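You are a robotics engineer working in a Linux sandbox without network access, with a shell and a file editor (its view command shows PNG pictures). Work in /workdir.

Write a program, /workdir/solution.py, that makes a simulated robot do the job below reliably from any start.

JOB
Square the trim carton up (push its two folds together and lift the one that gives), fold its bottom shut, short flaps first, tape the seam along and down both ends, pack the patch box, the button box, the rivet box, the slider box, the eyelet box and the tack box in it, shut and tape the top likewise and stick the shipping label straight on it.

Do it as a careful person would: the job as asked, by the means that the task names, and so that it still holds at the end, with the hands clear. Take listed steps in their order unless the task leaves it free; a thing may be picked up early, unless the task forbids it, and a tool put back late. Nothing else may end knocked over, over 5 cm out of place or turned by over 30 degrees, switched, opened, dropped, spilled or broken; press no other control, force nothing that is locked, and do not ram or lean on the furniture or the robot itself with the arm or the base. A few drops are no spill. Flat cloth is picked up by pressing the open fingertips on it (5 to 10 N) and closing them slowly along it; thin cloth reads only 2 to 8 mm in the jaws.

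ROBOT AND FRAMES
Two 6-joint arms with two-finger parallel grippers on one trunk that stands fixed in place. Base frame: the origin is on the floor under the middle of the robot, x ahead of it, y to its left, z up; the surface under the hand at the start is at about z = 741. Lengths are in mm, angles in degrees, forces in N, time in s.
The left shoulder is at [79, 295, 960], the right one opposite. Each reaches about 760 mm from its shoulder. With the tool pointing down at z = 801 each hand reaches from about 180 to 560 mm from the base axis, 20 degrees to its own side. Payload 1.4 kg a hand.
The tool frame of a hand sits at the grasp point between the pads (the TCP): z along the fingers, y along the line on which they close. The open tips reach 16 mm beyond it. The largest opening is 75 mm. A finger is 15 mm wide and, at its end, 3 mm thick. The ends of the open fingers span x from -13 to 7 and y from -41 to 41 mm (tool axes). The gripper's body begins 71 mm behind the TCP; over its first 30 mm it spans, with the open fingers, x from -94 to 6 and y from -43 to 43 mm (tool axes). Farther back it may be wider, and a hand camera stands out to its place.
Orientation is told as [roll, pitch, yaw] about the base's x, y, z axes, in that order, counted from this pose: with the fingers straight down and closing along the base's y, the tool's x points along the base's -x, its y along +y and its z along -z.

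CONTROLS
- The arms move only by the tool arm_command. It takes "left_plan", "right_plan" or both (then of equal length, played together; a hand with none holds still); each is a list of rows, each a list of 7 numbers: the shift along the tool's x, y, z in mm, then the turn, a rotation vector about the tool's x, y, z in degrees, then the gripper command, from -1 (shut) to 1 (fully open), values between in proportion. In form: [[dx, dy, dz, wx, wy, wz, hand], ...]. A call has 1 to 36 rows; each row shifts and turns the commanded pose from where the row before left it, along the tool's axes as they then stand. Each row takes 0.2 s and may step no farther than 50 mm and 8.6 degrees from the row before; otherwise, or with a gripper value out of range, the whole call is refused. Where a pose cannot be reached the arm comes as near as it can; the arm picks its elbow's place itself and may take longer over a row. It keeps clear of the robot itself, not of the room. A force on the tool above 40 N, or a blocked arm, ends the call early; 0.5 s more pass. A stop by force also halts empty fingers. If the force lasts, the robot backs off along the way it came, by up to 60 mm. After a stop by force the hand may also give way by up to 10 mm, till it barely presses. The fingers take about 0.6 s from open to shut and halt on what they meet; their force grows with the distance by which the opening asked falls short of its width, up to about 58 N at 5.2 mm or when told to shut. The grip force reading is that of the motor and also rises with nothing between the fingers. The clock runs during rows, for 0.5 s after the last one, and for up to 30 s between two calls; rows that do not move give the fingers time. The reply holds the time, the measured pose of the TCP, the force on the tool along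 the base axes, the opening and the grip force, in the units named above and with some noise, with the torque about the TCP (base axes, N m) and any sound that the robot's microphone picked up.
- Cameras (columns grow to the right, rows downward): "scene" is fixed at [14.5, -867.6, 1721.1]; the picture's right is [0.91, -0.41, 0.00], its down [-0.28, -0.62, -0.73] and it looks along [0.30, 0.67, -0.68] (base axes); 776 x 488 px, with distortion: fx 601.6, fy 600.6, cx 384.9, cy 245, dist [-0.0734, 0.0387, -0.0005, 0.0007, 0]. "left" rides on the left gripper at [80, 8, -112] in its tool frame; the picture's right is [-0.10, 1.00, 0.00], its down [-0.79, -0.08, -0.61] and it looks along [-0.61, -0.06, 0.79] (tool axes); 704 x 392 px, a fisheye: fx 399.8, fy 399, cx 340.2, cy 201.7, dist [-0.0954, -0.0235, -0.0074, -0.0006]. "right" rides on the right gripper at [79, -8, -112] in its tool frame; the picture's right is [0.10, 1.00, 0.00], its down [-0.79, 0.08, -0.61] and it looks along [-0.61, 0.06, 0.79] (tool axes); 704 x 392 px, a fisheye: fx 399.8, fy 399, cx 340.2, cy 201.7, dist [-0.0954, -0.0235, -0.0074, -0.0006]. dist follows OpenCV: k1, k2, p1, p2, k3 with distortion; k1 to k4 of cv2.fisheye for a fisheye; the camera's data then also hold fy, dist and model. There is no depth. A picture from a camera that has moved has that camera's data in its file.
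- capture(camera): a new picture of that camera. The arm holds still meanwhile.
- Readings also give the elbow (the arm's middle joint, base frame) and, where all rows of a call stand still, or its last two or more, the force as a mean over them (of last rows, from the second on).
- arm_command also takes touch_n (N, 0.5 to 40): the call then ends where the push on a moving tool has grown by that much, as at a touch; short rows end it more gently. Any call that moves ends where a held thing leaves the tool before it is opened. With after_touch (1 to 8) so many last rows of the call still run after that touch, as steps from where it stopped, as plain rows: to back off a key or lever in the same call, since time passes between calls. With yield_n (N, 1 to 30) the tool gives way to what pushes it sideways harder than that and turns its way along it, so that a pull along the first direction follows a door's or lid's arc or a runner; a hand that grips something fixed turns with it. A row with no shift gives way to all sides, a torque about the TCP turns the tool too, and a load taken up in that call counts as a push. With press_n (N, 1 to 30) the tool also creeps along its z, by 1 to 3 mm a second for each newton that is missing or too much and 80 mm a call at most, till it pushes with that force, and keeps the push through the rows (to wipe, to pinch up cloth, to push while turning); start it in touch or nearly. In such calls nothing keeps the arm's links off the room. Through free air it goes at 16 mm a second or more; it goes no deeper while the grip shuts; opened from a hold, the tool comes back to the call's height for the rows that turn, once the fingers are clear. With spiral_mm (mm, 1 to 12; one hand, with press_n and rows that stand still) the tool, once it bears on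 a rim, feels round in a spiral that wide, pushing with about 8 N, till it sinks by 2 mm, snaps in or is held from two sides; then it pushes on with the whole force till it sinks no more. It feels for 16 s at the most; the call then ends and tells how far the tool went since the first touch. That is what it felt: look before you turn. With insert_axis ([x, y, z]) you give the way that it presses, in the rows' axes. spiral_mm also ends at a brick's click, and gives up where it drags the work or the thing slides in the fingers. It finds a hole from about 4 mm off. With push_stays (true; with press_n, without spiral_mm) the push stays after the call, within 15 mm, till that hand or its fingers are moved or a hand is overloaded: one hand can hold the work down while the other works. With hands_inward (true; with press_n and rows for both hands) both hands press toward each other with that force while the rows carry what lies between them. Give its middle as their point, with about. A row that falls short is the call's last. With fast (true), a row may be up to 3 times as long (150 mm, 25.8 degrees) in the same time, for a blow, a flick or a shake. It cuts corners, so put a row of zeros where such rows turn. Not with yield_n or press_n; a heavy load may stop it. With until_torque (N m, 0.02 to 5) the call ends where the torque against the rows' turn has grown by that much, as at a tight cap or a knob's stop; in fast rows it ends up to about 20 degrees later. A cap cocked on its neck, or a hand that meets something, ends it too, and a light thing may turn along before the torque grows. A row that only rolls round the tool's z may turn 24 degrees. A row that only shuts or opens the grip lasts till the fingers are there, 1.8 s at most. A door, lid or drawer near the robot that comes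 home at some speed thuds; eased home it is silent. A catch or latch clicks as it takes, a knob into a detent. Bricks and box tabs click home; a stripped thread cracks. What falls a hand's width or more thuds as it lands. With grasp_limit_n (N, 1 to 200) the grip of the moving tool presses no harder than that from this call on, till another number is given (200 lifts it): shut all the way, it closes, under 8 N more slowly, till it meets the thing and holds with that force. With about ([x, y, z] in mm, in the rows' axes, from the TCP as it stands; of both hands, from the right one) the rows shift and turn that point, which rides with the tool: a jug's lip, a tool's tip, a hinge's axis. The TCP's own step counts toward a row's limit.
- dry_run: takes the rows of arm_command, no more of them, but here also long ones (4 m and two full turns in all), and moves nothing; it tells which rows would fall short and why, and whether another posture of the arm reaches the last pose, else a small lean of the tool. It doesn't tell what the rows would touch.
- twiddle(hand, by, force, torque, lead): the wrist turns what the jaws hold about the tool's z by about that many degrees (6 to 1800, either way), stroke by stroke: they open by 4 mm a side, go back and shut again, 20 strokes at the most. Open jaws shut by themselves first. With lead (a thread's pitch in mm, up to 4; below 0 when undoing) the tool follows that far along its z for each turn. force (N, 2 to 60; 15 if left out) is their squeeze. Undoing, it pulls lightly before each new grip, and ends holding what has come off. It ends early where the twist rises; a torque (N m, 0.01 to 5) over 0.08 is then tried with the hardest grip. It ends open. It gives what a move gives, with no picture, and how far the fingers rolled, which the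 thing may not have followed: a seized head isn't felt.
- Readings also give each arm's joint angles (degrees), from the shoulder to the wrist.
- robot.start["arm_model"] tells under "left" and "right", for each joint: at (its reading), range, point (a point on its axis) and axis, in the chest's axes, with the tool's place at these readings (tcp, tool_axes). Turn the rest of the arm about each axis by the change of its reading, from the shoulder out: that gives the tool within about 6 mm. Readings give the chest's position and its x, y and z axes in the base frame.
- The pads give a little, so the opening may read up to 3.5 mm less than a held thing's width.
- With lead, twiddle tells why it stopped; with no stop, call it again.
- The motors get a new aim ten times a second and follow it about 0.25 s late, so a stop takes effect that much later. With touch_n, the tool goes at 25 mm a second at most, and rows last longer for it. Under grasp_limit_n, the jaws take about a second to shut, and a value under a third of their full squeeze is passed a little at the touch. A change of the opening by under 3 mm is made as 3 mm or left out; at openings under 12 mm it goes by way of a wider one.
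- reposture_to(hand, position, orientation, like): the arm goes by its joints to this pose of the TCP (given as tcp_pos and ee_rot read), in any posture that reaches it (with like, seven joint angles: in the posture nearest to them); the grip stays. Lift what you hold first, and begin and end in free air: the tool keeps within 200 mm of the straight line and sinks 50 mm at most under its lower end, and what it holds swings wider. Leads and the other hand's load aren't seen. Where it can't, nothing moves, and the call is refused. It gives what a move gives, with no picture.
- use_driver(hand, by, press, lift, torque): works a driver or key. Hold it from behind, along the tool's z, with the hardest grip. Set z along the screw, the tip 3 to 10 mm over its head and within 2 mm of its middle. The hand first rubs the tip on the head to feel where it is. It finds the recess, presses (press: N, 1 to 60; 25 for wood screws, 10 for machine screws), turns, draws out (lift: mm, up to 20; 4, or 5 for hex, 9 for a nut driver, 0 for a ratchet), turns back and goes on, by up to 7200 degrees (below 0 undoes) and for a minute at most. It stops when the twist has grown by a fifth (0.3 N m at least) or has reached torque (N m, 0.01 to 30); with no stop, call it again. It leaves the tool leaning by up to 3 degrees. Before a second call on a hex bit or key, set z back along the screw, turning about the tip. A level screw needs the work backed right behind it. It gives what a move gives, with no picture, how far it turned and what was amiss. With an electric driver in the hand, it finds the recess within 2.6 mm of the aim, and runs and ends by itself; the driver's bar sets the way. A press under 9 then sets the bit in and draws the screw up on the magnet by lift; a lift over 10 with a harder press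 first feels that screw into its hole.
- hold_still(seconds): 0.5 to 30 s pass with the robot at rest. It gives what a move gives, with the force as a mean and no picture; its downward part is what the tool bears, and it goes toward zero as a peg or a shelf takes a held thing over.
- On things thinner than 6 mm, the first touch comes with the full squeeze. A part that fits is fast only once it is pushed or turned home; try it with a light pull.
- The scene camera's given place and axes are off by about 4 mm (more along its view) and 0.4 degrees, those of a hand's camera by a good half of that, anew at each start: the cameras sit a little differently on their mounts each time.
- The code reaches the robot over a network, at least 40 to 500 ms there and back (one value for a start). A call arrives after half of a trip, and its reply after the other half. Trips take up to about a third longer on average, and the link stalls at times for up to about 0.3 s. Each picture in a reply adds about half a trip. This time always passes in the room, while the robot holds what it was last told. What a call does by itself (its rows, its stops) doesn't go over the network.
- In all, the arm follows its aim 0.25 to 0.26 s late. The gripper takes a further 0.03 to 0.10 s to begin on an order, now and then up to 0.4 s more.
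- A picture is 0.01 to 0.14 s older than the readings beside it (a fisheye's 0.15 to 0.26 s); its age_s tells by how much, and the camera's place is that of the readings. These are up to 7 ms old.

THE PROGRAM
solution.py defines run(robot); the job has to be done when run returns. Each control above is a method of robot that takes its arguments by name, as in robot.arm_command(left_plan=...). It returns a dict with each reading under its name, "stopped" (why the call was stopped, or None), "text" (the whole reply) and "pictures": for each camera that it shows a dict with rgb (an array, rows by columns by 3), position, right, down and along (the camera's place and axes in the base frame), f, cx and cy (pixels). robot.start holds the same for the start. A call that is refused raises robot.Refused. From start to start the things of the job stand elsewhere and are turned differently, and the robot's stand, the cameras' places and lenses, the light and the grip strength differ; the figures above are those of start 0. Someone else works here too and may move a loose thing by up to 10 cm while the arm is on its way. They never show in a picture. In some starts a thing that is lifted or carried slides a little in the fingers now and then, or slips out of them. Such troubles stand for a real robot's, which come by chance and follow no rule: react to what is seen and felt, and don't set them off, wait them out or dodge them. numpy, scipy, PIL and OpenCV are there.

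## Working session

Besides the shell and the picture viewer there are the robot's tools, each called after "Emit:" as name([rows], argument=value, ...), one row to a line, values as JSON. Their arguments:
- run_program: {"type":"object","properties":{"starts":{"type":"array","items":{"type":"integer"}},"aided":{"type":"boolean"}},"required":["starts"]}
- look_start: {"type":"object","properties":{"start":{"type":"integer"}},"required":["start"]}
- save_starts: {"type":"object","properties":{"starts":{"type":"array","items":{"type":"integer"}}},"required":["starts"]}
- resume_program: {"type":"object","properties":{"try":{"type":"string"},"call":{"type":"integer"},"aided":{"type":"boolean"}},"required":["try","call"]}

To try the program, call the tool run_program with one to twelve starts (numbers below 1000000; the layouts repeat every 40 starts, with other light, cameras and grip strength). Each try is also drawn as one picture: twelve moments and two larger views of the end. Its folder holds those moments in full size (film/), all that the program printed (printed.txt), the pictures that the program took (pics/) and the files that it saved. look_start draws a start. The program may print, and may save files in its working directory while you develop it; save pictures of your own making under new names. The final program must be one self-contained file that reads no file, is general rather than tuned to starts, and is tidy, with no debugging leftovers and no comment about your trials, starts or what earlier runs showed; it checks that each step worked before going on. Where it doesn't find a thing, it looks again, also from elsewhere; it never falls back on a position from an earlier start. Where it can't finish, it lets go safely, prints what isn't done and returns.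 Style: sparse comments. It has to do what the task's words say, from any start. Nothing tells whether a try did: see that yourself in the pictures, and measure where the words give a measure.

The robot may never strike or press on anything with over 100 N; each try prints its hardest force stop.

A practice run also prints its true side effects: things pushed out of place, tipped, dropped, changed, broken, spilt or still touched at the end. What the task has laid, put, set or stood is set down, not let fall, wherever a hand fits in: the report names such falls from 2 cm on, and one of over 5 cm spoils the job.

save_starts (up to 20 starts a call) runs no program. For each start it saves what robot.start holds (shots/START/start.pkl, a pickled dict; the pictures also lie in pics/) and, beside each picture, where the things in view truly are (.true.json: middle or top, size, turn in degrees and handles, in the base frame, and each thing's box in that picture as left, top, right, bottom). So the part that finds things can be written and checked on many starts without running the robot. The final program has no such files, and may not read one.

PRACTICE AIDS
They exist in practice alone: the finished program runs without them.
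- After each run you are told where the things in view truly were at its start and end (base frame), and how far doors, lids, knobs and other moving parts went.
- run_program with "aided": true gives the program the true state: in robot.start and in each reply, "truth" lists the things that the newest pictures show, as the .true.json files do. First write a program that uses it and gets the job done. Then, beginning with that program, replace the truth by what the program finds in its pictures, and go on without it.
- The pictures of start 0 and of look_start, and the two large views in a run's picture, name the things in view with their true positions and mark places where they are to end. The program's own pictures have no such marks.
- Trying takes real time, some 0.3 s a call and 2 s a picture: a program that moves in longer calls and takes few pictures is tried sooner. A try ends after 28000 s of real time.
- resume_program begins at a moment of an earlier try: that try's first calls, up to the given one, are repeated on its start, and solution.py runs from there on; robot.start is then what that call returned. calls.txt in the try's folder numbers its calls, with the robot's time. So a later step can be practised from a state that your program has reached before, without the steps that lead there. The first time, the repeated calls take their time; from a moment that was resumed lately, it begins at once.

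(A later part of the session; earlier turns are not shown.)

Emit:
run_program(starts=[122,128,129,132,133,134,135,136,137,138])

```text
start 122: the program ran to its end; ended at 1314 s after 694 calls; force stops 0; side effects: none; picture: runs/112_start122/film.png
truly, at the start (base frame, mm): trim carton middle [453.0, 23.0, 743.0], turned -85.0 degrees; patch box middle [511.0, 215.0, 758.0], turned 114.0 degrees; trim carton inside top [408.0, 19.0, 829.0], turned -85.0 degrees; button box middle [377.0, 221.0, 757.0], turned -176.0 degrees; rivet box middle [315.0, 308.0, 755.0], turned 86.0 degrees; slider box middle [503.0, 320.0, 755.0], turned -102.0 degrees; eyelet box middle [622.0, 213.0, 754.0], turned -16.0 degrees; tack box middle [385.0, 351.0, 754.0], turned -140.0 degrees; shipping label middle [538.0, -352.0, 815.0], turned -94.0 degrees; trim carton back bottom flap middle [373.0, -154.0, 753.0], turned to 0.0 degrees (shut 90.0, open 0.0); trim carton front bottom flap middle [359.0, 15.0, 743.0], turned to 0.0 degrees (shut 90.0, open 0.0); trim carton left bottom flap middle [360.0, 51.0, 750.0], turned to 0.0 degrees (shut 90.0, open 0.0); trim carton back wall middle [466.0, -146.0, 753.0], turned to 178.0 degrees (shut 90.0, open 0.0); trim carton left wall middle [450.0, 58.0, 750.0], turned to 2.0 degrees (shut 90.0, open 0.0); trim carton back top flap middle [560.0, -139.0, 753.0], turned to 0.0 degrees (shut 90.0, open 0.0); trim carton front top flap middle [546.0, 30.0, 743.0], turned to 0.0 degrees (shut 90.0, open 0.0)
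truly, at the end (base frame, mm): trim carton middle [507.0, -17.0, 793.0], turned -103.0 degrees; shipping label middle [379.0, 9.0, 846.0], turned -13.0 degrees; trim carton right top flap middle [402.0, -77.0, 836.0], turned to 95.9 degrees (shut 90.0, open 0.0); trim carton back top flap middle [378.0, 6.0, 844.0], turned to 90.3 degrees (shut 90.0, open 0.0); trim carton left top flap middle [441.0, 76.0, 837.0], turned to 93.8 degrees (shut 90.0, open 0.0); trim carton right wall middle [394.0, -119.0, 793.0], turned to 87.7 degrees (shut 90.0, open 0.0); trim carton back wall middle [336.0, 16.0, 793.0], turned to 92.3 degrees (shut 90.0, open 0.0); trim carton left wall middle [449.0, 118.0, 793.0], turned to 87.7 degrees (shut 90.0, open 0.0); trim carton front top flap middle [465.0, -7.0, 844.0], turned to 90.2 degrees (shut 90.0, open 0.0)
truly, parts that move: trim carton back bottom flap turns from 90 (shut) to 0 (open) degrees: 0 at the start, -1.2 to 90.5 on the way, 90 at the end; trim carton front bottom flap turns from 90 (shut) to 0 (open) degrees: 0 at the start, -2.7 to 90.4 on the way, 90 at the end; trim carton left bottom flap turns from 90 (shut) to 0 (open) degrees: 0 at the start, 0 to 162.8 on the way, 90.8 at the end; trim carton back wall turns from 90 (shut) to 0 (open) degrees: 178 at the start, 45 to 178 on the way, 92.3 at the end; trim carton left wall turns from 90 (shut) to 0 (open) degrees: 2 at the start, 2 to 135 on the way, 87.7 at the end; trim carton back top flap turns from 90 (shut) to 0 (open) degrees: 0 at the start, -0.7 to 90.4 on the way, 90.3 at the end; trim carton front top flap turns from 90 (shut) to 0 (open) degrees: 0 at the start, 0 to 90.4 on the way, 90.2 at the end; trim carton left top flap turns from 90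 (shut) to 0 (open) degrees: 0 at the start, 0 to 162 on the way, 93.8 at the end
The carton is packed, taped and labelled.

start 128: the program ran to its end; ended at 1332 s after 720 calls; force stops 0; side effects: none; picture: runs/112_start128/film.png
truly, at the start (base frame, mm): trim carton middle [328.0, -55.0, 743.0], turned -86.0 degrees; patch box middle [538.0, 180.0, 758.0], turned -111.0 degrees; trim carton inside top [284.0, -58.0, 829.0], turned -86.0 degrees; button box middle [229.0, 138.0, 758.0], turned 151.0 degrees; rivet box middle [507.0, 343.0, 755.0], turned -122.0 degrees; slider box middle [345.0, 192.0, 755.0], turned 60.0 degrees; eyelet box middle [276.0, 301.0, 754.0], turned -40.0 degrees; tack box middle [565.0, -18.0, 755.0], turned 16.0 degrees; shipping label middle [450.0, -415.0, 815.0], turned -90.0 degrees; trim carton front bottom flap middle [235.0, -61.0, 743.0], turned to 0.0 degrees (shut 90.0, open 0.0); trim carton left bottom flap middle [237.0, -25.0, 750.0], turned to 0.0 degrees (shut 90.0, open 0.0); trim carton back bottom flap middle [245.0, -230.0, 753.0], turned to 0.0 degrees (shut 90.0, open 0.0); trim carton left wall middle [326.0, -20.0, 750.0], turned to 2.0 degrees (shut 90.0, open 0.0); trim carton back wall middle [339.0, -224.0, 753.0], turned to 178.0 degrees (shut 90.0, open 0.0); trim carton front top flap middle [422.0, -49.0, 743.0], turned to 0.0 degrees (shut 90.0, open 0.0); trim carton left top flap middle [416.0, -14.0, 750.0], turned to 0.0 degrees (shut 90.0, open 0.0)
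truly, at the end (base frame, mm): trim carton middle [508.0, -16.0, 793.0], turned -103.0 degrees; shipping label middle [379.0, 8.0, 846.0], turned -14.0 degrees; trim carton right top flap middle [404.0, -76.0, 836.0], turned to 95.7 degrees (shut 90.0, open 0.0); trim carton back top flap middle [380.0, 7.0, 844.0], turned to 90.3 degrees (shut 90.0, open 0.0); trim carton right wall middle [396.0, -119.0, 793.0], turned to 87.7 degrees (shut 90.0, open 0.0); trim carton left top flap middle [442.0, 77.0, 837.0], turned to 94.0 degrees (shut 90.0, open 0.0); trim carton front top flap middle [466.0, -6.0, 844.0], turned to 90.3 degrees (shut 90.0, open 0.0); trim carton back wall middle [338.0, 16.0, 793.0], turned to 92.3 degrees (shut 90.0, open 0.0); trim carton left wall middle [450.0, 119.0, 793.0], turned to 87.7 degrees (shut 90.0, open 0.0); label feeder middle [511.0, -415.0, 777.0], turned -90.0 degrees
truly, parts that move: trim carton front bottom flap turns from 90 (shut) to 0 (open) degrees: 0 at the start, -5 to 90.5 on the way, 90 at the end; trim carton left bottom flap turns from 90 (shut) to 0 (open) degrees: 0 at the start, 0 to 170.1 on the way, 94.6 at the end; trim carton back bottom flap turns from 90 (shut) to 0 (open) degrees: 0 at the start, -4.9 to 90.4 on the way, 90 at the end; trim carton left wall turns from 90 (shut) to 0 (open) degrees: 2 at the start, 2 to 135 on the way, 87.7 at the end; trim carton back wall turns from 90 (shut) to 0 (open) degrees: 178 at the start, 45 to 178 on the way, 92.3 at the end; trim carton front top flap turns from 90 (shut) to 0 (open) degrees: 0 at the start, 0 to 90.4 on the way, 90.3 at the end; trim carton left top flap turns from 90 (shut) to 0 (open) degrees: 0 at the start, 0 to 162.2 on the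 way, 94 at the end; trim carton back top flap turns from 90 (shut) to 0 (open) degrees: 0 at the start, -0.1 to 90.4 on the way, 90.3 at the end
The carton is packed, taped and labelled.

start 129: the program ran to its end; ended at 1316 s after 700 calls; force stops 0; side effects: none; picture: runs/112_start129/film.png
truly, at the start (base frame, mm): trim carton middle [369.0, -14.0, 743.0], turned -104.0 degrees; patch box middle [495.0, 460.0, 758.0], turned 147.0 degrees; trim carton inside top [326.0, -3.0, 829.0], turned -104.0 degrees; button box middle [303.0, 292.0, 757.0], turned 35.0 degrees; rivet box middle [440.0, 270.0, 755.0], turned 159.0 degrees; slider box middle [338.0, 199.0, 756.0], turned -100.0 degrees; eyelet box middle [248.0, 182.0, 755.0], turned -26.0 degrees; tack box middle [582.0, -1.0, 754.0], turned 1.0 degrees; shipping label middle [571.0, -299.0, 815.0], turned -116.0 degrees; red tape gun middle [447.0, -545.0, 769.0], turned -14.0 degrees; trim carton right wall middle [318.0, -213.0, 746.0], turned to 2.0 degrees (shut 90.0, open 0.0); trim carton right top flap middle [405.0, -235.0, 746.0], turned to -0.0 degrees (shut 90.0, open 0.0); trim carton back wall middle [327.0, -179.0, 753.0], turned to 178.0 degrees (shut 90.0, open 0.0); trim carton right bottom flap middle [231.0, -190.0, 746.0], turned to -0.0 degrees (shut 90.0, open 0.0); trim carton back top flap middle [418.0, -202.0, 753.0], turned to 0.0 degrees (shut 90.0, open 0.0); trim carton left bottom flap middle [291.0, 42.0, 750.0], turned to 0.0 degrees (shut 90.0, open 0.0)
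truly, at the end (base frame, mm): trim carton middle [505.0, -17.0, 793.0], turned -105.0 degrees; shipping label middle [376.0, 11.0, 846.0], turned -15.0 degrees; trim carton right top flap middle [399.0, -75.0, 836.0], turned to 96.1 degrees (shut 90.0, open 0.0); trim carton back top flap middle [377.0, 9.0, 844.0], turned to 90.3 degrees (shut 90.0, open 0.0); trim carton left top flap middle [441.0, 77.0, 838.0], turned to 93.5 degrees (shut 90.0, open 0.0); trim carton right wall middle [389.0, -116.0, 793.0], turned to 87.7 degrees (shut 90.0, open 0.0); trim carton back wall middle [335.0, 20.0, 793.0], turned to 92.3 degrees (shut 90.0, open 0.0); trim carton left wall middle [450.0, 120.0, 793.0], turned to 87.7 degrees (shut 90.0, open 0.0); trim carton front top flap middle [463.0, -6.0, 844.0], turned to 90.2 degrees (shut 90.0, open 0.0)
truly, parts that move: trim carton right wall turns from 90 (shut) to 0 (open) degrees: 2 at the start, 2 to 135 on the way, 87.7 at the end; trim carton right top flap turns from 90 (shut) to 0 (open) degrees: -0 at the start, -1.5 to 158.9 on the way, 96.1 at the end; trim carton back wall turns from 90 (shut) to 0 (open) degrees: 178 at the start, 45 to 178 on the way, 92.3 at the end; trim carton right bottom flap turns from 90 (shut) to 0 (open) degrees: -0 at the start, -0 to 159.5 on the way, 90 at the end; trim carton back top flap turns from 90 (shut) to 0 (open) degrees: 0 at the start, -1.6 to 90.5 on the way, 90.3 at the end; trim carton left bottom flap turns from 90 (shut) to 0 (open) degrees: 0 at the start, 0 to 169.4 on the way, 94.9 at the end; trim carton left wall turns from 90 (shut) to 0 (open) degrees: 2 at the start, 2 to 135 on the way, 87.7 at the end; trim carton front top flap turns from 90 (shut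) to 0 (open) degrees: 0 at the start, 0 to 90.4 on the way, 90.2 at the end
The carton is packed, taped and labelled.

start 132: the program ran to its end; ended at 1591 s after 787 calls; force stops 0; side effects: none; picture: runs/112_start132/film.png
truly, at the start (base frame, mm): trim carton middle [459.0, -84.0, 743.0], turned -83.0 degrees; patch box middle [545.0, 222.0, 758.0], turned -107.0 degrees; trim carton inside top [415.0, -89.0, 829.0], turned -83.0 degrees; button box middle [434.0, 199.0, 757.0], turned 160.0 degrees; rivet box middle [348.0, 204.0, 755.0], turned 75.0 degrees; slider box middle [401.0, 287.0, 755.0], turned -178.0 degrees; eyelet box middle [615.0, -11.0, 755.0], turned 99.0 degrees; tack box middle [625.0, 65.0, 755.0], turned -139.0 degrees; shipping label middle [498.0, -456.0, 815.0], turned -94.0 degrees; trim carton left bottom flap middle [365.0, -60.0, 750.0], turned to 0.0 degrees (shut 90.0, open 0.0); trim carton front bottom flap middle [366.0, -95.0, 743.0], turned to 0.0 degrees (shut 90.0, open 0.0); trim carton left wall middle [455.0, -49.0, 750.0], turned to 2.0 degrees (shut 90.0, open 0.0); trim carton back bottom flap middle [387.0, -264.0, 753.0], turned to 0.0 degrees (shut 90.0, open 0.0); trim carton back wall middle [480.0, -252.0, 753.0], turned to 178.0 degrees (shut 90.0, open 0.0); trim carton left top flap middle [544.0, -38.0, 750.0], turned to 0.0 degrees (shut 90.0, open 0.0); trim carton front top flap middle [552.0, -72.0, 743.0], turned to 0.0 degrees (shut 90.0, open 0.0)
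truly, at the end (base frame, mm): trim carton middle [509.0, -17.0, 793.0], turned -103.0 degrees; shipping label middle [381.0, 7.0, 846.0], turned -13.0 degrees; trim carton right top flap middle [405.0, -77.0, 836.0], turned to 94.9 degrees (shut 90.0, open 0.0); trim carton back top flap middle [381.0, 6.0, 844.0], turned to 90.3 degrees (shut 90.0, open 0.0); trim carton right wall middle [397.0, -120.0, 793.0], turned to 87.7 degrees (shut 90.0, open 0.0); trim carton front top flap middle [467.0, -8.0, 844.0], turned to 90.3 degrees (shut 90.0, open 0.0); trim carton left top flap middle [443.0, 76.0, 835.0], turned to 96.7 degrees (shut 90.0, open 0.0); trim carton back wall middle [339.0, 15.0, 793.0], turned to 92.3 degrees (shut 90.0, open 0.0); trim carton left wall middle [451.0, 118.0, 793.0], turned to 87.7 degrees (shut 90.0, open 0.0)
truly, parts that move: trim carton left bottom flap turns from 90 (shut) to 0 (open) degrees: 0 at the start, 0 to 164.4 on the way, 92.5 at the end; trim carton front bottom flap turns from 90 (shut) to 0 (open) degrees: 0 at the start, -2.2 to 90.5 on the way, 90 at the end; trim carton left wall turns from 90 (shut) to 0 (open) degrees: 2 at the start, 2 to 135 on the way, 87.7 at the end; trim carton back bottom flap turns from 90 (shut) to 0 (open) degrees: 0 at the start, -2.1 to 90.5 on the way, 90 at the end; trim carton back wall turns from 90 (shut) to 0 (open) degrees: 178 at the start, 45 to 178 on the way, 92.3 at the end; trim carton left top flap turns from 90 (shut) to 0 (open) degrees: 0 at the start, 0 to 165.7 on the way, 96.7 at the end; trim carton front top flap turns from 90 (shut) to 0 (open) degrees: 0 at the start, 0 to 90.4 on the way, 90.3 at the end; trim carton back top flap turns from 90 (shut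) to 0 (open) degrees: 0 at the start, -0.6 to 90.4 on the way, 90.3 at the end
The carton is packed, taped and labelled.

start 133: the program ran to its end; ended at 1334 s after 715 calls; force stops 0; side effects: none; picture: runs/112_start133/film.png
truly, at the start (base frame, mm): trim carton middle [416.0, 47.0, 743.0], turned -83.0 degrees; patch box middle [462.0, 240.0, 759.0], turned 47.0 degrees; trim carton inside top [372.0, 41.0, 829.0], turned -83.0 degrees; button box middle [692.0, 176.0, 757.0], turned -91.0 degrees; rivet box middle [700.0, 280.0, 755.0], turned -112.0 degrees; slider box middle [357.0, 374.0, 755.0], turned -65.0 degrees; eyelet box middle [572.0, 490.0, 754.0], turned -60.0 degrees; tack box middle [600.0, 352.0, 754.0], turned 18.0 degrees; shipping label middle [558.0, -303.0, 815.0], turned -96.0 degrees; trim carton front bottom flap middle [323.0, 35.0, 743.0], turned to 0.0 degrees (shut 90.0, open 0.0); trim carton left bottom flap middle [323.0, 70.0, 750.0], turned to 0.0 degrees (shut 90.0, open 0.0); trim carton back bottom flap middle [346.0, -133.0, 753.0], turned to 0.0 degrees (shut 90.0, open 0.0); trim carton right bottom flap middle [354.0, -168.0, 746.0], turned to -0.0 degrees (shut 90.0, open 0.0); trim carton left wall middle [412.0, 82.0, 750.0], turned to 2.0 degrees (shut 90.0, open 0.0); trim carton back wall middle [439.0, -121.0, 753.0], turned to 178.0 degrees (shut 90.0, open 0.0); trim carton right wall middle [443.0, -156.0, 746.0], turned to 2.0 degrees (shut 90.0, open 0.0)
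truly, at the end (base frame, mm): trim carton middle [508.0, -16.0, 793.0], turned -104.0 degrees; shipping label middle [379.0, 10.0, 846.0], turned -13.0 degrees; trim carton right top flap middle [403.0, -75.0, 836.0], turned to 95.3 degrees (shut 90.0, open 0.0); trim carton back top flap middle [380.0, 9.0, 844.0], turned to 90.3 degrees (shut 90.0, open 0.0); trim carton left top flap middle [443.0, 78.0, 838.0], turned to 93.1 degrees (shut 90.0, open 0.0); trim carton right wall middle [394.0, -117.0, 793.0], turned to 87.7 degrees (shut 90.0, open 0.0); trim carton back wall middle [338.0, 19.0, 793.0], turned to 92.3 degrees (shut 90.0, open 0.0); trim carton front top flap middle [466.0, -5.0, 844.0], turned to 90.2 degrees (shut 90.0, open 0.0); trim carton left wall middle [451.0, 120.0, 793.0], turned to 87.7 degrees (shut 90.0, open 0.0)
truly, parts that move: trim carton front bottom flap turns from 90 (shut) to 0 (open) degrees: 0 at the start, -1.9 to 90.5 on the way, 90 at the end; trim carton left bottom flap turns from 90 (shut) to 0 (open) degrees: 0 at the start, 0 to 168.9 on the way, 94.7 at the end; trim carton back bottom flap turns from 90 (shut) to 0 (open) degrees: 0 at the start, -3.8 to 90.5 on the way, 90 at the end; trim carton right bottom flap turns from 90 (shut) to 0 (open) degrees: -0 at the start, -0.1 to 159.7 on the way, 93.4 at the end; trim carton left wall turns from 90 (shut) to 0 (open) degrees: 2 at the start, 2 to 135 on the way, 87.7 at the end; trim carton back wall turns from 90 (shut) to 0 (open) degrees: 178 at the start, 45 to 178 on the way, 92.3 at the end; trim carton right wall turns from 90 (shut) to 0 (open) degrees: 2 at the start, 2 to 135 on the way, 87.7 at the end; trim carton back top flap turns from 90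 (shut) to 0 (open) degrees: 0 at the start, -0.9 to 90.4 on the way, 90.3 at the end
The carton is packed, taped and labelled.

start 134: the program ran to its end; ended at 1368 s after 717 calls; force stops 0; side effects: none; picture: runs/112_start134/film.png
truly, at the start (base frame, mm): trim carton middle [318.0, -86.0, 743.0], turned -78.0 degrees; patch box middle [576.0, 189.0, 758.0], turned 171.0 degrees; trim carton inside top [274.0, -95.0, 829.0], turned -78.0 degrees; button box middle [408.0, 261.0, 757.0], turned 136.0 degrees; rivet box middle [432.0, 160.0, 755.0], turned 122.0 degrees; slider box middle [387.0, 357.0, 755.0], turned -134.0 degrees; eyelet box middle [572.0, -55.0, 755.0], turned -44.0 degrees; tack box middle [575.0, 283.0, 754.0], turned 133.0 degrees; shipping label middle [450.0, -465.0, 815.0], turned -90.0 degrees; trim carton left wall middle [311.0, -52.0, 750.0], turned to 2.0 degrees (shut 90.0, open 0.0); trim carton front bottom flap middle [226.0, -105.0, 743.0], turned to 0.0 degrees (shut 90.0, open 0.0); trim carton left bottom flap middle [223.0, -70.0, 750.0], turned to 0.0 degrees (shut 90.0, open 0.0); trim carton back wall middle [353.0, -252.0, 753.0], turned to 178.0 degrees (shut 90.0, open 0.0); trim carton back bottom flap middle [261.0, -271.0, 753.0], turned to 0.0 degrees (shut 90.0, open 0.0); trim carton front top flap middle [410.0, -67.0, 743.0], turned to 0.0 degrees (shut 90.0, open 0.0); trim carton left top flap middle [399.0, -33.0, 750.0], turned to 0.0 degrees (shut 90.0, open 0.0)
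truly, at the end (base frame, mm): trim carton middle [502.0, -17.0, 793.0], turned -105.0 degrees; shipping label middle [374.0, 19.0, 846.0], turned -15.0 degrees; trim carton back top flap middle [374.0, 10.0, 844.0], turned to 90.3 degrees (shut 90.0, open 0.0); trim carton right top flap middle [396.0, -74.0, 836.0], turned to 95.9 degrees (shut 90.0, open 0.0); trim carton left top flap middle [438.0, 78.0, 838.0], turned to 92.8 degrees (shut 90.0, open 0.0); trim carton back wall middle [332.0, 21.0, 793.0], turned to 92.3 degrees (shut 90.0, open 0.0); trim carton right wall middle [386.0, -116.0, 793.0], turned to 87.7 degrees (shut 90.0, open 0.0); trim carton front top flap middle [460.0, -6.0, 844.0], turned to 90.2 degrees (shut 90.0, open 0.0); trim carton left wall middle [448.0, 120.0, 793.0], turned to 87.7 degrees (shut 90.0, open 0.0)
truly, parts that move: trim carton left wall turns from 90 (shut) to 0 (open) degrees: 2 at the start, 2 to 135 on the way, 87.7 at the end; trim carton front bottom flap turns from 90 (shut) to 0 (open) degrees: 0 at the start, -0.9 to 90.5 on the way, 90 at the end; trim carton left bottom flap turns from 90 (shut) to 0 (open) degrees: 0 at the start, 0 to 165.7 on the way, 92.5 at the end; trim carton back wall turns from 90 (shut) to 0 (open) degrees: 178 at the start, 45 to 178 on the way, 92.3 at the end; trim carton back bottom flap turns from 90 (shut) to 0 (open) degrees: 0 at the start, 0 to 90.4 on the way, 90 at the end; trim carton front top flap turns from 90 (shut) to 0 (open) degrees: 0 at the start, 0 to 90.4 on the way, 90.2 at the end; trim carton left top flap turns from 90 (shut) to 0 (open) degrees: 0 at the start, 0 to 161.7 on the way, 92.8 at the end; trim carton back top flap turns from 90 (shut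) to 0 (open) degrees: 0 at the start, -0.7 to 90.4 on the way, 90.3 at the end
The carton is packed, taped and labelled.

start 135: the program ran to its end; ended at 2315 s after 1196 calls; force stops 0; side effects: none; picture: runs/112_start135/film.png
truly, at the start (base frame, mm): trim carton middle [383.0, -143.0, 743.0], turned -97.0 degrees; patch box middle [408.0, 67.0, 758.0], turned 130.0 degrees; trim carton inside top [338.0, -138.0, 829.0], turned -97.0 degrees; button box middle [364.0, 294.0, 757.0], turned -103.0 degrees; rivet box middle [553.0, 278.0, 755.0], turned 169.0 degrees; slider box middle [357.0, 181.0, 755.0], turned -97.0 degrees; eyelet box middle [567.0, 108.0, 754.0], turned 56.0 degrees; tack box middle [284.0, 94.0, 754.0], turned 168.0 degrees; shipping label middle [540.0, -513.0, 815.0], turned -80.0 degrees; trim carton left bottom flap middle [297.0, -98.0, 750.0], turned to 0.0 degrees (shut 90.0, open 0.0); trim carton front bottom flap middle [289.0, -132.0, 743.0], turned to 0.0 degrees (shut 90.0, open 0.0); trim carton left wall middle [387.0, -108.0, 750.0], turned to 2.0 degrees (shut 90.0, open 0.0); trim carton back bottom flap middle [270.0, -301.0, 753.0], turned to 0.0 degrees (shut 90.0, open 0.0); trim carton left top flap middle [476.0, -118.0, 750.0], turned to 0.0 degrees (shut 90.0, open 0.0); trim carton front top flap middle [476.0, -154.0, 743.0], turned to 0.0 degrees (shut 90.0, open 0.0); trim carton back wall middle [363.0, -312.0, 753.0], turned to 178.0 degrees (shut 90.0, open 0.0)
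truly, at the end (base frame, mm): trim carton middle [468.0, 9.0, 793.0], turned -36.0 degrees; eyelet box middle [440.0, -37.0, 824.0], turned -36.0 degrees; tack box middle [405.0, -87.0, 822.0], turned -36.0 degrees; shipping label middle [540.0, -513.0, 815.0], turned -80.0 degrees; trim carton back top flap middle [392.0, -107.0, 870.0], turned to 53.5 degrees (shut 90.0, open 0.0); trim carton left top flap middle [357.0, -16.0, 837.0], turned to 94.6 degrees (shut 90.0, open 0.0); trim carton back wall middle [372.0, -136.0, 793.0], turned to 92.3 degrees (shut 90.0, open 0.0); trim carton front top flap middle [448.0, -19.0, 870.0], turned to 53.2 degrees (shut 90.0, open 0.0); trim carton right top flap middle [483.0, -111.0, 835.0], turned to 96.4 degrees (shut 90.0, open 0.0); trim carton left wall middle [321.0, 8.0, 793.0], turned to 87.7 degrees (shut 90.0, open 0.0); trim carton right wall middle [519.0, -135.0, 793.0], turned to 87.7 degrees (shut 90.0, open 0.0)
truly, parts that move: trim carton left bottom flap turns from 90 (shut) to 0 (open) degrees: 0 at the start, 0 to 165.2 on the way, 92.2 at the end; trim carton front bottom flap turns from 90 (shut) to 0 (open) degrees: 0 at the start, -0.5 to 90.4 on the way, 90 at the end; trim carton left wall turns from 90 (shut) to 0 (open) degrees: 2 at the start, 2 to 135 on the way, 87.7 at the end; trim carton back bottom flap turns from 90 (shut) to 0 (open) degrees: 0 at the start, 0 to 90.5 on the way, 90 at the end; trim carton left top flap turns from 90 (shut) to 0 (open) degrees: 0 at the start, 0 to 164 on the way, 94.6 at the end; trim carton front top flap turns from 90 (shut) to 0 (open) degrees: 0 at the start, 0 to 90.4 on the way, 53.2 at the end; trim carton back wall turns from 90 (shut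) to 0 (open) degrees: 178 at the start, 45 to 178 on the way, 92.3 at the end; trim carton back top flap turns from 90 (shut) to 0 (open) degrees: 0 at the start, -1 to 90.4 on the way, 53.5 at the end
Could not tape the top: no free way for the arm.
Not done: tape the top, put the tape gun back, lay the label on, press the label down.

start 136: the program ran to its end; ended at 1395 s after 702 calls; force stops 0; side effects: none; picture: runs/112_start136/film.png
truly, at the start (base frame, mm): trim carton middle [473.0, -79.0, 743.0], turned -96.0 degrees; patch box middle [466.0, 305.0, 758.0], turned 75.0 degrees; trim carton inside top [429.0, -74.0, 829.0], turned -96.0 degrees; button box middle [418.0, 174.0, 757.0], turned 18.0 degrees; rivet box middle [643.0, 286.0, 755.0], turned 24.0 degrees; slider box middle [363.0, 290.0, 755.0], turned 139.0 degrees; eyelet box middle [525.0, 117.0, 754.0], turned -33.0 degrees; tack box middle [300.0, 173.0, 754.0], turned -152.0 degrees; shipping label middle [483.0, -465.0, 815.0], turned -88.0 degrees; trim carton front bottom flap middle [380.0, -69.0, 743.0], turned to 0.0 degrees (shut 90.0, open 0.0); trim carton left bottom flap middle [387.0, -34.0, 750.0], turned to 0.0 degrees (shut 90.0, open 0.0); trim carton back bottom flap middle [362.0, -238.0, 753.0], turned to 0.0 degrees (shut 90.0, open 0.0); trim carton left wall middle [477.0, -44.0, 750.0], turned to 2.0 degrees (shut 90.0, open 0.0); trim carton back wall middle [455.0, -248.0, 753.0], turned to 178.0 degrees (shut 90.0, open 0.0); trim carton left top flap middle [566.0, -53.0, 750.0], turned to 0.0 degrees (shut 90.0, open 0.0); trim carton front top flap middle [566.0, -89.0, 743.0], turned to 0.0 degrees (shut 90.0, open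 0.0)
truly, at the end (base frame, mm): trim carton middle [507.0, -15.0, 793.0], turned -103.0 degrees; shipping label middle [379.0, 9.0, 846.0], turned -13.0 degrees; trim carton right top flap middle [403.0, -76.0, 836.0], turned to 95.9 degrees (shut 90.0, open 0.0); trim carton back top flap middle [379.0, 8.0, 844.0], turned to 90.3 degrees (shut 90.0, open 0.0); trim carton right wall middle [395.0, -118.0, 793.0], turned to 87.7 degrees (shut 90.0, open 0.0); trim carton left top flap middle [441.0, 78.0, 836.0], turned to 95.5 degrees (shut 90.0, open 0.0); trim carton back wall middle [337.0, 17.0, 793.0], turned to 92.3 degrees (shut 90.0, open 0.0); trim carton front top flap middle [465.0, -5.0, 844.0], turned to 90.3 degrees (shut 90.0, open 0.0); trim carton left wall middle [449.0, 120.0, 793.0], turned to 87.7 degrees (shut 90.0, open 0.0)
truly, parts that move: trim carton front bottom flap turns from 90 (shut) to 0 (open) degrees: 0 at the start, -0.5 to 90.5 on the way, 90 at the end; trim carton left bottom flap turns from 90 (shut) to 0 (open) degrees: 0 at the start, 0 to 169.6 on the way, 95.1 at the end; trim carton back bottom flap turns from 90 (shut) to 0 (open) degrees: 0 at the start, 0 to 90.5 on the way, 90 at the end; trim carton left wall turns from 90 (shut) to 0 (open) degrees: 2 at the start, 2 to 135 on the way, 87.7 at the end; trim carton back wall turns from 90 (shut) to 0 (open) degrees: 178 at the start, 45 to 178 on the way, 92.3 at the end; trim carton left top flap turns from 90 (shut) to 0 (open) degrees: 0 at the start, 0 to 164.3 on the way, 95.5 at the end; trim carton front top flap turns from 90 (shut) to 0 (open) degrees: 0 at the start, 0 to 90.4 on the way, 90.3 at the end; trim carton back top flap turns from 90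 (shut) to 0 (open) degrees: 0 at the start, -0.8 to 90.5 on the way, 90.3 at the end
The carton is packed, taped and labelled.

start 137: the program ran to its end; ended at 1349 s after 709 calls; force stops 0; side effects: none; picture: runs/112_start137/film.png
truly, at the start (base frame, mm): patch box middle [380.0, 255.0, 758.0], turned -159.0 degrees; trim carton inside top [471.0, -80.0, 829.0], turned -123.0 degrees; button box middle [561.0, 365.0, 757.0], turned -151.0 degrees; rivet box middle [478.0, 339.0, 755.0], turned -78.0 degrees; slider box middle [577.0, 179.0, 755.0], turned 23.0 degrees; eyelet box middle [429.0, 156.0, 754.0], turned 123.0 degrees; tack box middle [681.0, 181.0, 754.0], turned -18.0 degrees; shipping label middle [671.0, -459.0, 815.0], turned -118.0 degrees; trim carton back bottom flap middle [338.0, -196.0, 753.0], turned to 0.0 degrees (shut 90.0, open 0.0); trim carton right bottom flap middle [322.0, -227.0, 746.0], turned to -0.0 degrees (shut 90.0, open 0.0); trim carton front bottom flap middle [430.0, -53.0, 743.0], turned to 0.0 degrees (shut 90.0, open 0.0); trim carton back wall middle [416.0, -247.0, 753.0], turned to 178.0 degrees (shut 90.0, open 0.0); trim carton left bottom flap middle [452.0, -26.0, 750.0], turned to 0.0 degrees (shut 90.0, open 0.0); trim carton right wall middle [397.0, -276.0, 746.0], turned to 2.0 degrees (shut 90.0, open 0.0); trim carton left wall middle [528.0, -75.0, 750.0], turned to 2.0 degrees (shut 90.0, open 0.0); trim carton back top flap middle [495.0, -298.0, 753.0], turned to 0.0 degrees (shut 90.0, open 0.0)
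truly, at the end (base frame, mm): trim carton middle [505.0, -17.0, 793.0], turned -104.0 degrees; shipping label middle [373.0, 11.0, 846.0], turned -12.0 degrees; trim carton right top flap middle [399.0, -75.0, 837.0], turned to 94.7 degrees (shut 90.0, open 0.0); trim carton back top flap middle [377.0, 8.0, 844.0], turned to 90.3 degrees (shut 90.0, open 0.0); trim carton left top flap middle [440.0, 77.0, 838.0], turned to 92.2 degrees (shut 90.0, open 0.0); trim carton right wall middle [391.0, -117.0, 793.0], turned to 87.7 degrees (shut 90.0, open 0.0); trim carton back wall middle [335.0, 18.0, 793.0], turned to 92.3 degrees (shut 90.0, open 0.0); trim carton left wall middle [448.0, 119.0, 793.0], turned to 87.7 degrees (shut 90.0, open 0.0); trim carton front top flap middle [463.0, -6.0, 844.0], turned to 90.2 degrees (shut 90.0, open 0.0)
truly, parts that move: trim carton back bottom flap turns from 90 (shut) to 0 (open) degrees: 0 at the start, 0 to 90.4 on the way, 90 at the end; trim carton right bottom flap turns from 90 (shut) to 0 (open) degrees: -0 at the start, -0 to 159.5 on the way, 92.9 at the end; trim carton front bottom flap turns from 90 (shut) to 0 (open) degrees: 0 at the start, -0.8 to 90.4 on the way, 90 at the end; trim carton back wall turns from 90 (shut) to 0 (open) degrees: 178 at the start, 45 to 178 on the way, 92.3 at the end; trim carton left bottom flap turns from 90 (shut) to 0 (open) degrees: 0 at the start, 0 to 162.9 on the way, 91 at the end; trim carton right wall turns from 90 (shut) to 0 (open) degrees: 2 at the start, 2 to 135 on the way, 87.7 at the end; trim carton left wall turns from 90 (shut) to 0 (open) degrees: 2 at the start, 2 to 135 on the way, 87.7 at the end; trim carton back top flap turns from 90 (shut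) to 0 (open) degrees: 0 at the start, -0.9 to 90.4 on the way, 90.3 at the end
The carton is packed, taped and labelled.

start 138: the program ran to its end; ended at 1399 s after 681 calls; force stops 0; side effects: none; picture: runs/112_start138/film.png
truly, at the start (base frame, mm): trim carton middle [313.0, 43.0, 743.0], turned -87.0 degrees; patch box middle [592.0, 93.0, 758.0], turned -125.0 degrees; trim carton inside top [268.0, 41.0, 829.0], turned -87.0 degrees; button box middle [339.0, 318.0, 757.0], turned 113.0 degrees; rivet box middle [425.0, 262.0, 755.0], turned 68.0 degrees; slider box middle [246.0, 385.0, 755.0], turned -112.0 degrees; eyelet box middle [523.0, 315.0, 754.0], turned -140.0 degrees; tack box middle [605.0, 199.0, 754.0], turned 75.0 degrees; shipping label middle [516.0, -362.0, 815.0], turned -82.0 degrees; trim carton front bottom flap middle [219.0, 38.0, 743.0], turned to 0.0 degrees (shut 90.0, open 0.0); trim carton left bottom flap middle [221.0, 73.0, 750.0], turned to 0.0 degrees (shut 90.0, open 0.0); trim carton back bottom flap middle [227.0, -132.0, 753.0], turned to 0.0 degrees (shut 90.0, open 0.0); trim carton back wall middle [321.0, -127.0, 753.0], turned to 178.0 degrees (shut 90.0, open 0.0); trim carton left wall middle [311.0, 78.0, 750.0], turned to 2.0 degrees (shut 90.0, open 0.0); trim carton front top flap middle [407.0, 47.0, 743.0], turned to 0.0 degrees (shut 90.0, open 0.0); trim carton left top flap middle [401.0, 82.0, 750.0], turned to 0.0 degrees (shut 90.0, open 0.0)
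truly, at the end (base frame, mm): trim carton middle [505.0, -20.0, 793.0], turned -106.0 degrees; shipping label middle [377.0, 13.0, 846.0], turned -15.0 degrees; trim carton right top flap middle [397.0, -75.0, 835.0], turned to 97.0 degrees (shut 90.0, open 0.0); trim carton back top flap middle [378.0, 10.0, 844.0], turned to 90.3 degrees (shut 90.0, open 0.0); trim carton left top flap middle [444.0, 76.0, 837.0], turned to 94.4 degrees (shut 90.0, open 0.0); trim carton right wall middle [387.0, -116.0, 793.0], turned to 87.7 degrees (shut 90.0, open 0.0); trim carton back wall middle [337.0, 22.0, 793.0], turned to 92.3 degrees (shut 90.0, open 0.0); trim carton front top flap middle [464.0, -8.0, 844.0], turned to 90.3 degrees (shut 90.0, open 0.0); trim carton left wall middle [455.0, 118.0, 793.0], turned to 87.7 degrees (shut 90.0, open 0.0)
truly, parts that move: trim carton front bottom flap turns from 90 (shut) to 0 (open) degrees: 0 at the start, -1 to 90.4 on the way, 90 at the end; trim carton left bottom flap turns from 90 (shut) to 0 (open) degrees: 0 at the start, 0 to 163.1 on the way, 91.5 at the end; trim carton back bottom flap turns from 90 (shut) to 0 (open) degrees: 0 at the start, 0 to 90.4 on the way, 90 at the end; trim carton back wall turns from 90 (shut) to 0 (open) degrees: 178 at the start, 45 to 178 on the way, 92.3 at the end; trim carton left wall turns from 90 (shut) to 0 (open) degrees: 2 at the start, 2 to 135 on the way, 87.7 at the end; trim carton front top flap turns from 90 (shut) to 0 (open) degrees: 0 at the start, 0 to 90.4 on the way, 90.3 at the end; trim carton left top flap turns from 90 (shut) to 0 (open) degrees: 0 at the start, 0 to 162 on the way, 94.4 at the end; trim carton back top flap turns from 90 (shut)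 to 0 (open) degrees: 0 at the start, -1.3 to 90.5 on the way, 90.3 at the end
The carton is packed, taped and labelled.
```

```bash
cd /workdir && cp solution.py old/final_112.py; ls runs/112_start135 runs/112_start135/pics | head -20; ls runs/112_start135/pics | wc -l; sed -n '600,604p' runs/112_start135/calls.txt | cut -c1-400; cat src/g_tape.py
```

```text
runs/112_start135:
calls.txt
film
film.png
pics
printed.txt
solution.py

runs/112_start135/pics:
000_left.json
000_left.png
000_right.json
000_right.png
000_scene.json
000_scene.png
002_left.json
002_left.png
003_right.json
003_right.png
006_left.json
800
600 1178.2 s arm_command
601 1179.4 s arm_command
602 1180.7 s arm_command
603 1182.1 s arm_command
604 1184.1 s arm_command

    # ------------------------------------------------------------ the tape gun

    def look_for_gun(self, views=()):
        self.gun = self.look_for(GUN, partial(find_gun, table=self.table), "right", views)
        self.arms.room["gun"] = gun_blocks(*self.gun)

    def see_gun(self, guess):
        view = self.arms.picture("right")
        gun = fit_gun(view, guess)
        note("gun", keep=("gun", [view], guess), found=gun)
        if gun is None:
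            raise Failed("the tape gun is not where it was")
        self.gun, self.arms.room["gun"] = gun, gun_blocks(*gun)

    def gun_room(self, flip, *guns):
        with self.arms.supposing(opening(60), "gun", "table"):
            return min(self.arms.ease("right", approach(gun_grip(gun, flip), 90, 40)) for gun in guns)

    def take_gun(self, flip, height=40):
        arms, self.handled = self.arms, GUN
        note("gun room %.0f" % self.gun_room(flip, self.gun))
        if self.gun_room(flip, self.gun) < -8:
            raise Failed("the hand does not get at the tape gun")
        arms.travel(right=back(gun_grip(self.gun, flip), 90), grip=opening(60), still=2)
        self.see_gun(self.gun)
        gun, pose = self.gun, gun_grip(self.gun, flip)
        arms.reach("right", back(pose, 35), 2, 20)
        self.see_gun(gun)
        if abs((self.gun[0] - gun[0]) @ gun[1][:, 1]) > 8 or norm(self.gun[0] - gun[0]) > 20:
            raise Failed("the tape gun has been moved")
        arms.room["gun"] = []
        arms.reach("right", pose, 2)
        if not 18 < arms.jaws("right", SHUT, grasp_limit_n=200) < 25:
            raise Failed("the tape gun is not in the fingers")
        self.gun, self.gun_home, self.gun_held, self.taken_at["right"] = gun, self.gun_home or gun, in_hand(pose, *gun), pose
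        arms.holds["right"], arms.load["right"] = arms.width("right"), gun_spheres(self.gun_held)
        arms.weight["right"] = 4.4, self.gun_held[0] + self.gun_held[1] @ V(45, 15, 0)
        arms.go(right=[raised(pose, 12), raised(pose, 25), self.above(pose, height)], step=25)

    def above(self, pose, height):
        return self.arms.first_in_reach("right", *(raised(pose, by) for by in range(height, 39, -20)))

    def put_gun(self, gun, height=40):
        arms = self.arms
        pose = holding(self.gun_held, *gun)
        arms.travel(right=self.above(pose, height), speed=0.7)
        arms.go(right=[raised(pose, by) for by in (40, 25, 12, 3)], step=25)
        arms.release("right")
        arms.go(right=pose, rows=4)
        arms.jaws("right", opening(60))
        arms.go(right=[back(pose, 90)] * 3)
        self.see_gun(gun)
        self.handled = None

    def regrip_spot(self):
        feeder, aside = self.arms.room["feeder"], self.taping_place()[0][1]
        spots = itertools.product(range(270, 411, 20), range(-680, -419, 20), range(15, 76, 10))
        for x, y, yaw in sorted(spots, key=lambda spot: abs(spot[0] - 330) + abs(spot[1] + 470 - aside) / 2 + abs(spot[2] - 45)):
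            gun = V(x, y, GUN_HEIGHT) + rz(yaw) @ EX * 35, rz(yaw)
            blocks = gun_blocks(*gun)
            if (self.table.holds(footprint(blocks[1:]), -8) and footprint(blocks)[:, 1].max() < aside - 225
                    and apart(blocks, feeder) > 22 and min(self.gun_room(flip, gun) for flip in (1, -1)) > 8):
                return gun
        raise Failed("there is no room to regrip the tape gun")

    def move_gun(self, goal, within):
        for _ in range(3):
            if self.gun_home and norm(self.gun[0] - goal[0]) < within and self.gun[1][:, 0] @ goal[1][:, 0] > cos(10):
                return
            self.take_gun(max((1, -1), key=lambda flip: min(self.gun_room(flip, self.gun, goal), 8)))
            self.put_gun(goal)
        raise Failed("the tape gun does not stay where it is put")

    def ready_gun(self):
        """Lays the gun down turned, so that it can be taken in the grip for taping."""
        self.move_gun(self.regrip_spot(), 20)

    def return_gun(self):
        self.move_gun(self.gun_home, 24)

    def hold_flaps(self, plan):
        arms = self.arms
        arms.travel(left=plan.astride(50, 72, 85), grip=opening(72))
        self.carton.flaps[[0, 2]] = 90
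        arms.room["carton"] = []
        arms.go(left=[plan.astride(50, gap, up, 0, force) for up, gap, force in ((50, 72, 2), (35, 62, 12), (18, 52, 15), (0, 48, 17))], step=10)
        self.expect(self.carton)

    def see_roller(self, plan):
        """The gun may sag and slide in the fingers: takes over where the other hand's camera sees its roller."""
        arms = self.arms
        arms.travel(right=plan.gun(-140, 35, -3), speed=0.7, still=4)
        view, (p, R) = arms.picture("left"), arms.pose("right")
        seen = fit_roller(view, p + R @ plan.roller, self.carton.across)
        note("roller %s" % (seen is not None and I((seen - p - R @ plan.roller) @ self.carton.R)), keep=("roller", [view], self.carton, self.gun_held, (p, R)))
        if seen is not None:
            roller = (seen - p) @ R
            G = turn(EY, np.clip(math.degrees(np.cross(unit(plan.roller), unit(roller))[1]), -4, 4)) @ plan.held[1]
            self.gun_held = plan.held = roller - G @ ROLLER, G
            plan.roller = roller

    def run_tape(self, plan):
        """Up the far end, along the seam and down the near end, where tilting the gun back cuts the tape; tells whether it ran in one piece."""
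        arms = self.arms
        note("over the seam", self, roller=plan.roller, cams=SIDES)
        arms.go(right=[plan.gun(*row, -3) for row in ((-160, 17), (-169, -10), (-172, -43))], step=15)
        plan.roll((-155, -49, -3), (-138, -49, -3, 2), (-136, -49, -3, 5), (-136, -39, -3, 5, 1), level=True)
        plan.cut = False
        plan.roll((-136, -28, -3, 5, 1), level=True)
        plan.roll((-136, -14, -2, 5, 1), (-136, -6, -1, 1.5, 1), (-135, 10, 1, 1, 0))
        for along, up in ((-122, 13), (-115, 17), (-108, 21), (-101, 25)):
            plan.roll((along, up, 3, 1, -2))
            if plan.place()[0] > 11 - LONG:
                break
        plan.roll((along + 12, 12, 4, 1, -7), (-80, 12, 6, 1, -8), (-48, 12, 7, 1, -10))
        arms.go(left=[plan.astride(60, 48, 12), plan.astride(50, 0, 20, 52), plan.beside(0, 12), plan.beside(16)], step=12)
        plan.roll((-10, 12, 9, 1, -8), (30, 12, 15, 1, -7), (65, 12, 24, 1, -7), (92, 12, 33, 1, -6))
        plan.top[2] += np.clip(plan.place()[2] - 8, 0, 12)
        plan.roll((108, 12, 40, 0, -5), (124, 10, 47, 0, -2))
        plan.roll((136, -4, 51), (136, -22, 52), (134, -22, 52, -2), (134, -24, 52, -5, -1), level=True)
        plan.roll((134, -35, 51, -6, -2))
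        whole = not plan.cut
        plan.roll((134, -46, 47, -6, -2))
        plan.cut = False
        for lean in range(42, 17, -4):
            if plan.cut:
                break
            plan.roll((134, -46, lean, -4, -1))
        plan.roll((134, -46, lean), (155, -46, lean), (170, -36, lean))
        arms.go(left=plan.beside(0, 60))
        arms.travel(left=ASIDE)
        arms.go(right=[plan.gun(*row) for row in ((170, 0, 25), (160, 70, 25), (160, 120, 15))], step=15)
        return whole

    def bare_share(self, s):
        """Looks how much tape is missing down the end wall on a hand's side."""
        arms, carton = self.arms, self.carton
        out = carton.seam * SIGN[s]
        at = carton.top() + out * LONG - EZ * 45
        for far, up, aside, spin in itertools.product((140, 100, 60), (115, 175), (0, 60, -60, 120), (0, 40, -40, 80, -80, 120, -120)):
            q = arms.gaze(s, at + out * far + EZ * up + carton.across * aside, at, spin)
            if q is not None and arms.kin[s].margin(q) > 5 and arms.clearance({OTHER[s]: arms.aim(OTHER[s]), s: q}, [s]) > 25:
                arms.travel(still=2, **{s: q})
                view = arms.picture(s)
                note("end", keep=("end", [view], carton, SIGN[s]))
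                arms.travel(**{s: WATCH[0]})
                note("bare %s" % bare_end(view, carton, out))
                return bare_end(view, carton, out)
        return 0

    def tape(self):
        if not self.taped:
            if self.gun_room(-1, self.gun) < 4:
                self.ready_gun()
            if self.carton.flaps[[0, 2]].min() < 40:
                self.fold_long_flaps()
            self.settle(*self.taping_place(), *((13, 2.5) if self.strips else (22, 4)))
            rest = self.gun
            self.take_gun(-1, 160)
            plan, self.strips = Taping(self.arms, self.carton, self.gun_held), self.strips + 1
            self.hold_flaps(plan)
            self.see_roller(plan)
            self.taped = self.run_tape(plan) or self.strips > 2
            self.put_gun(rest, 160)
        is_shut = self.watch().flaps[[0, 2]].min() >= 80
        self.taped = self.taped and is_shut and all(self.bare_share(s) <= (self.strips > 2) / 2 for s in SIDES)
        if not self.taped:
            raise Failed("the tape does not hold along the seam and down both ends")
        self.carton.flaps[[0, 2]], self.loose = 90, ()
```

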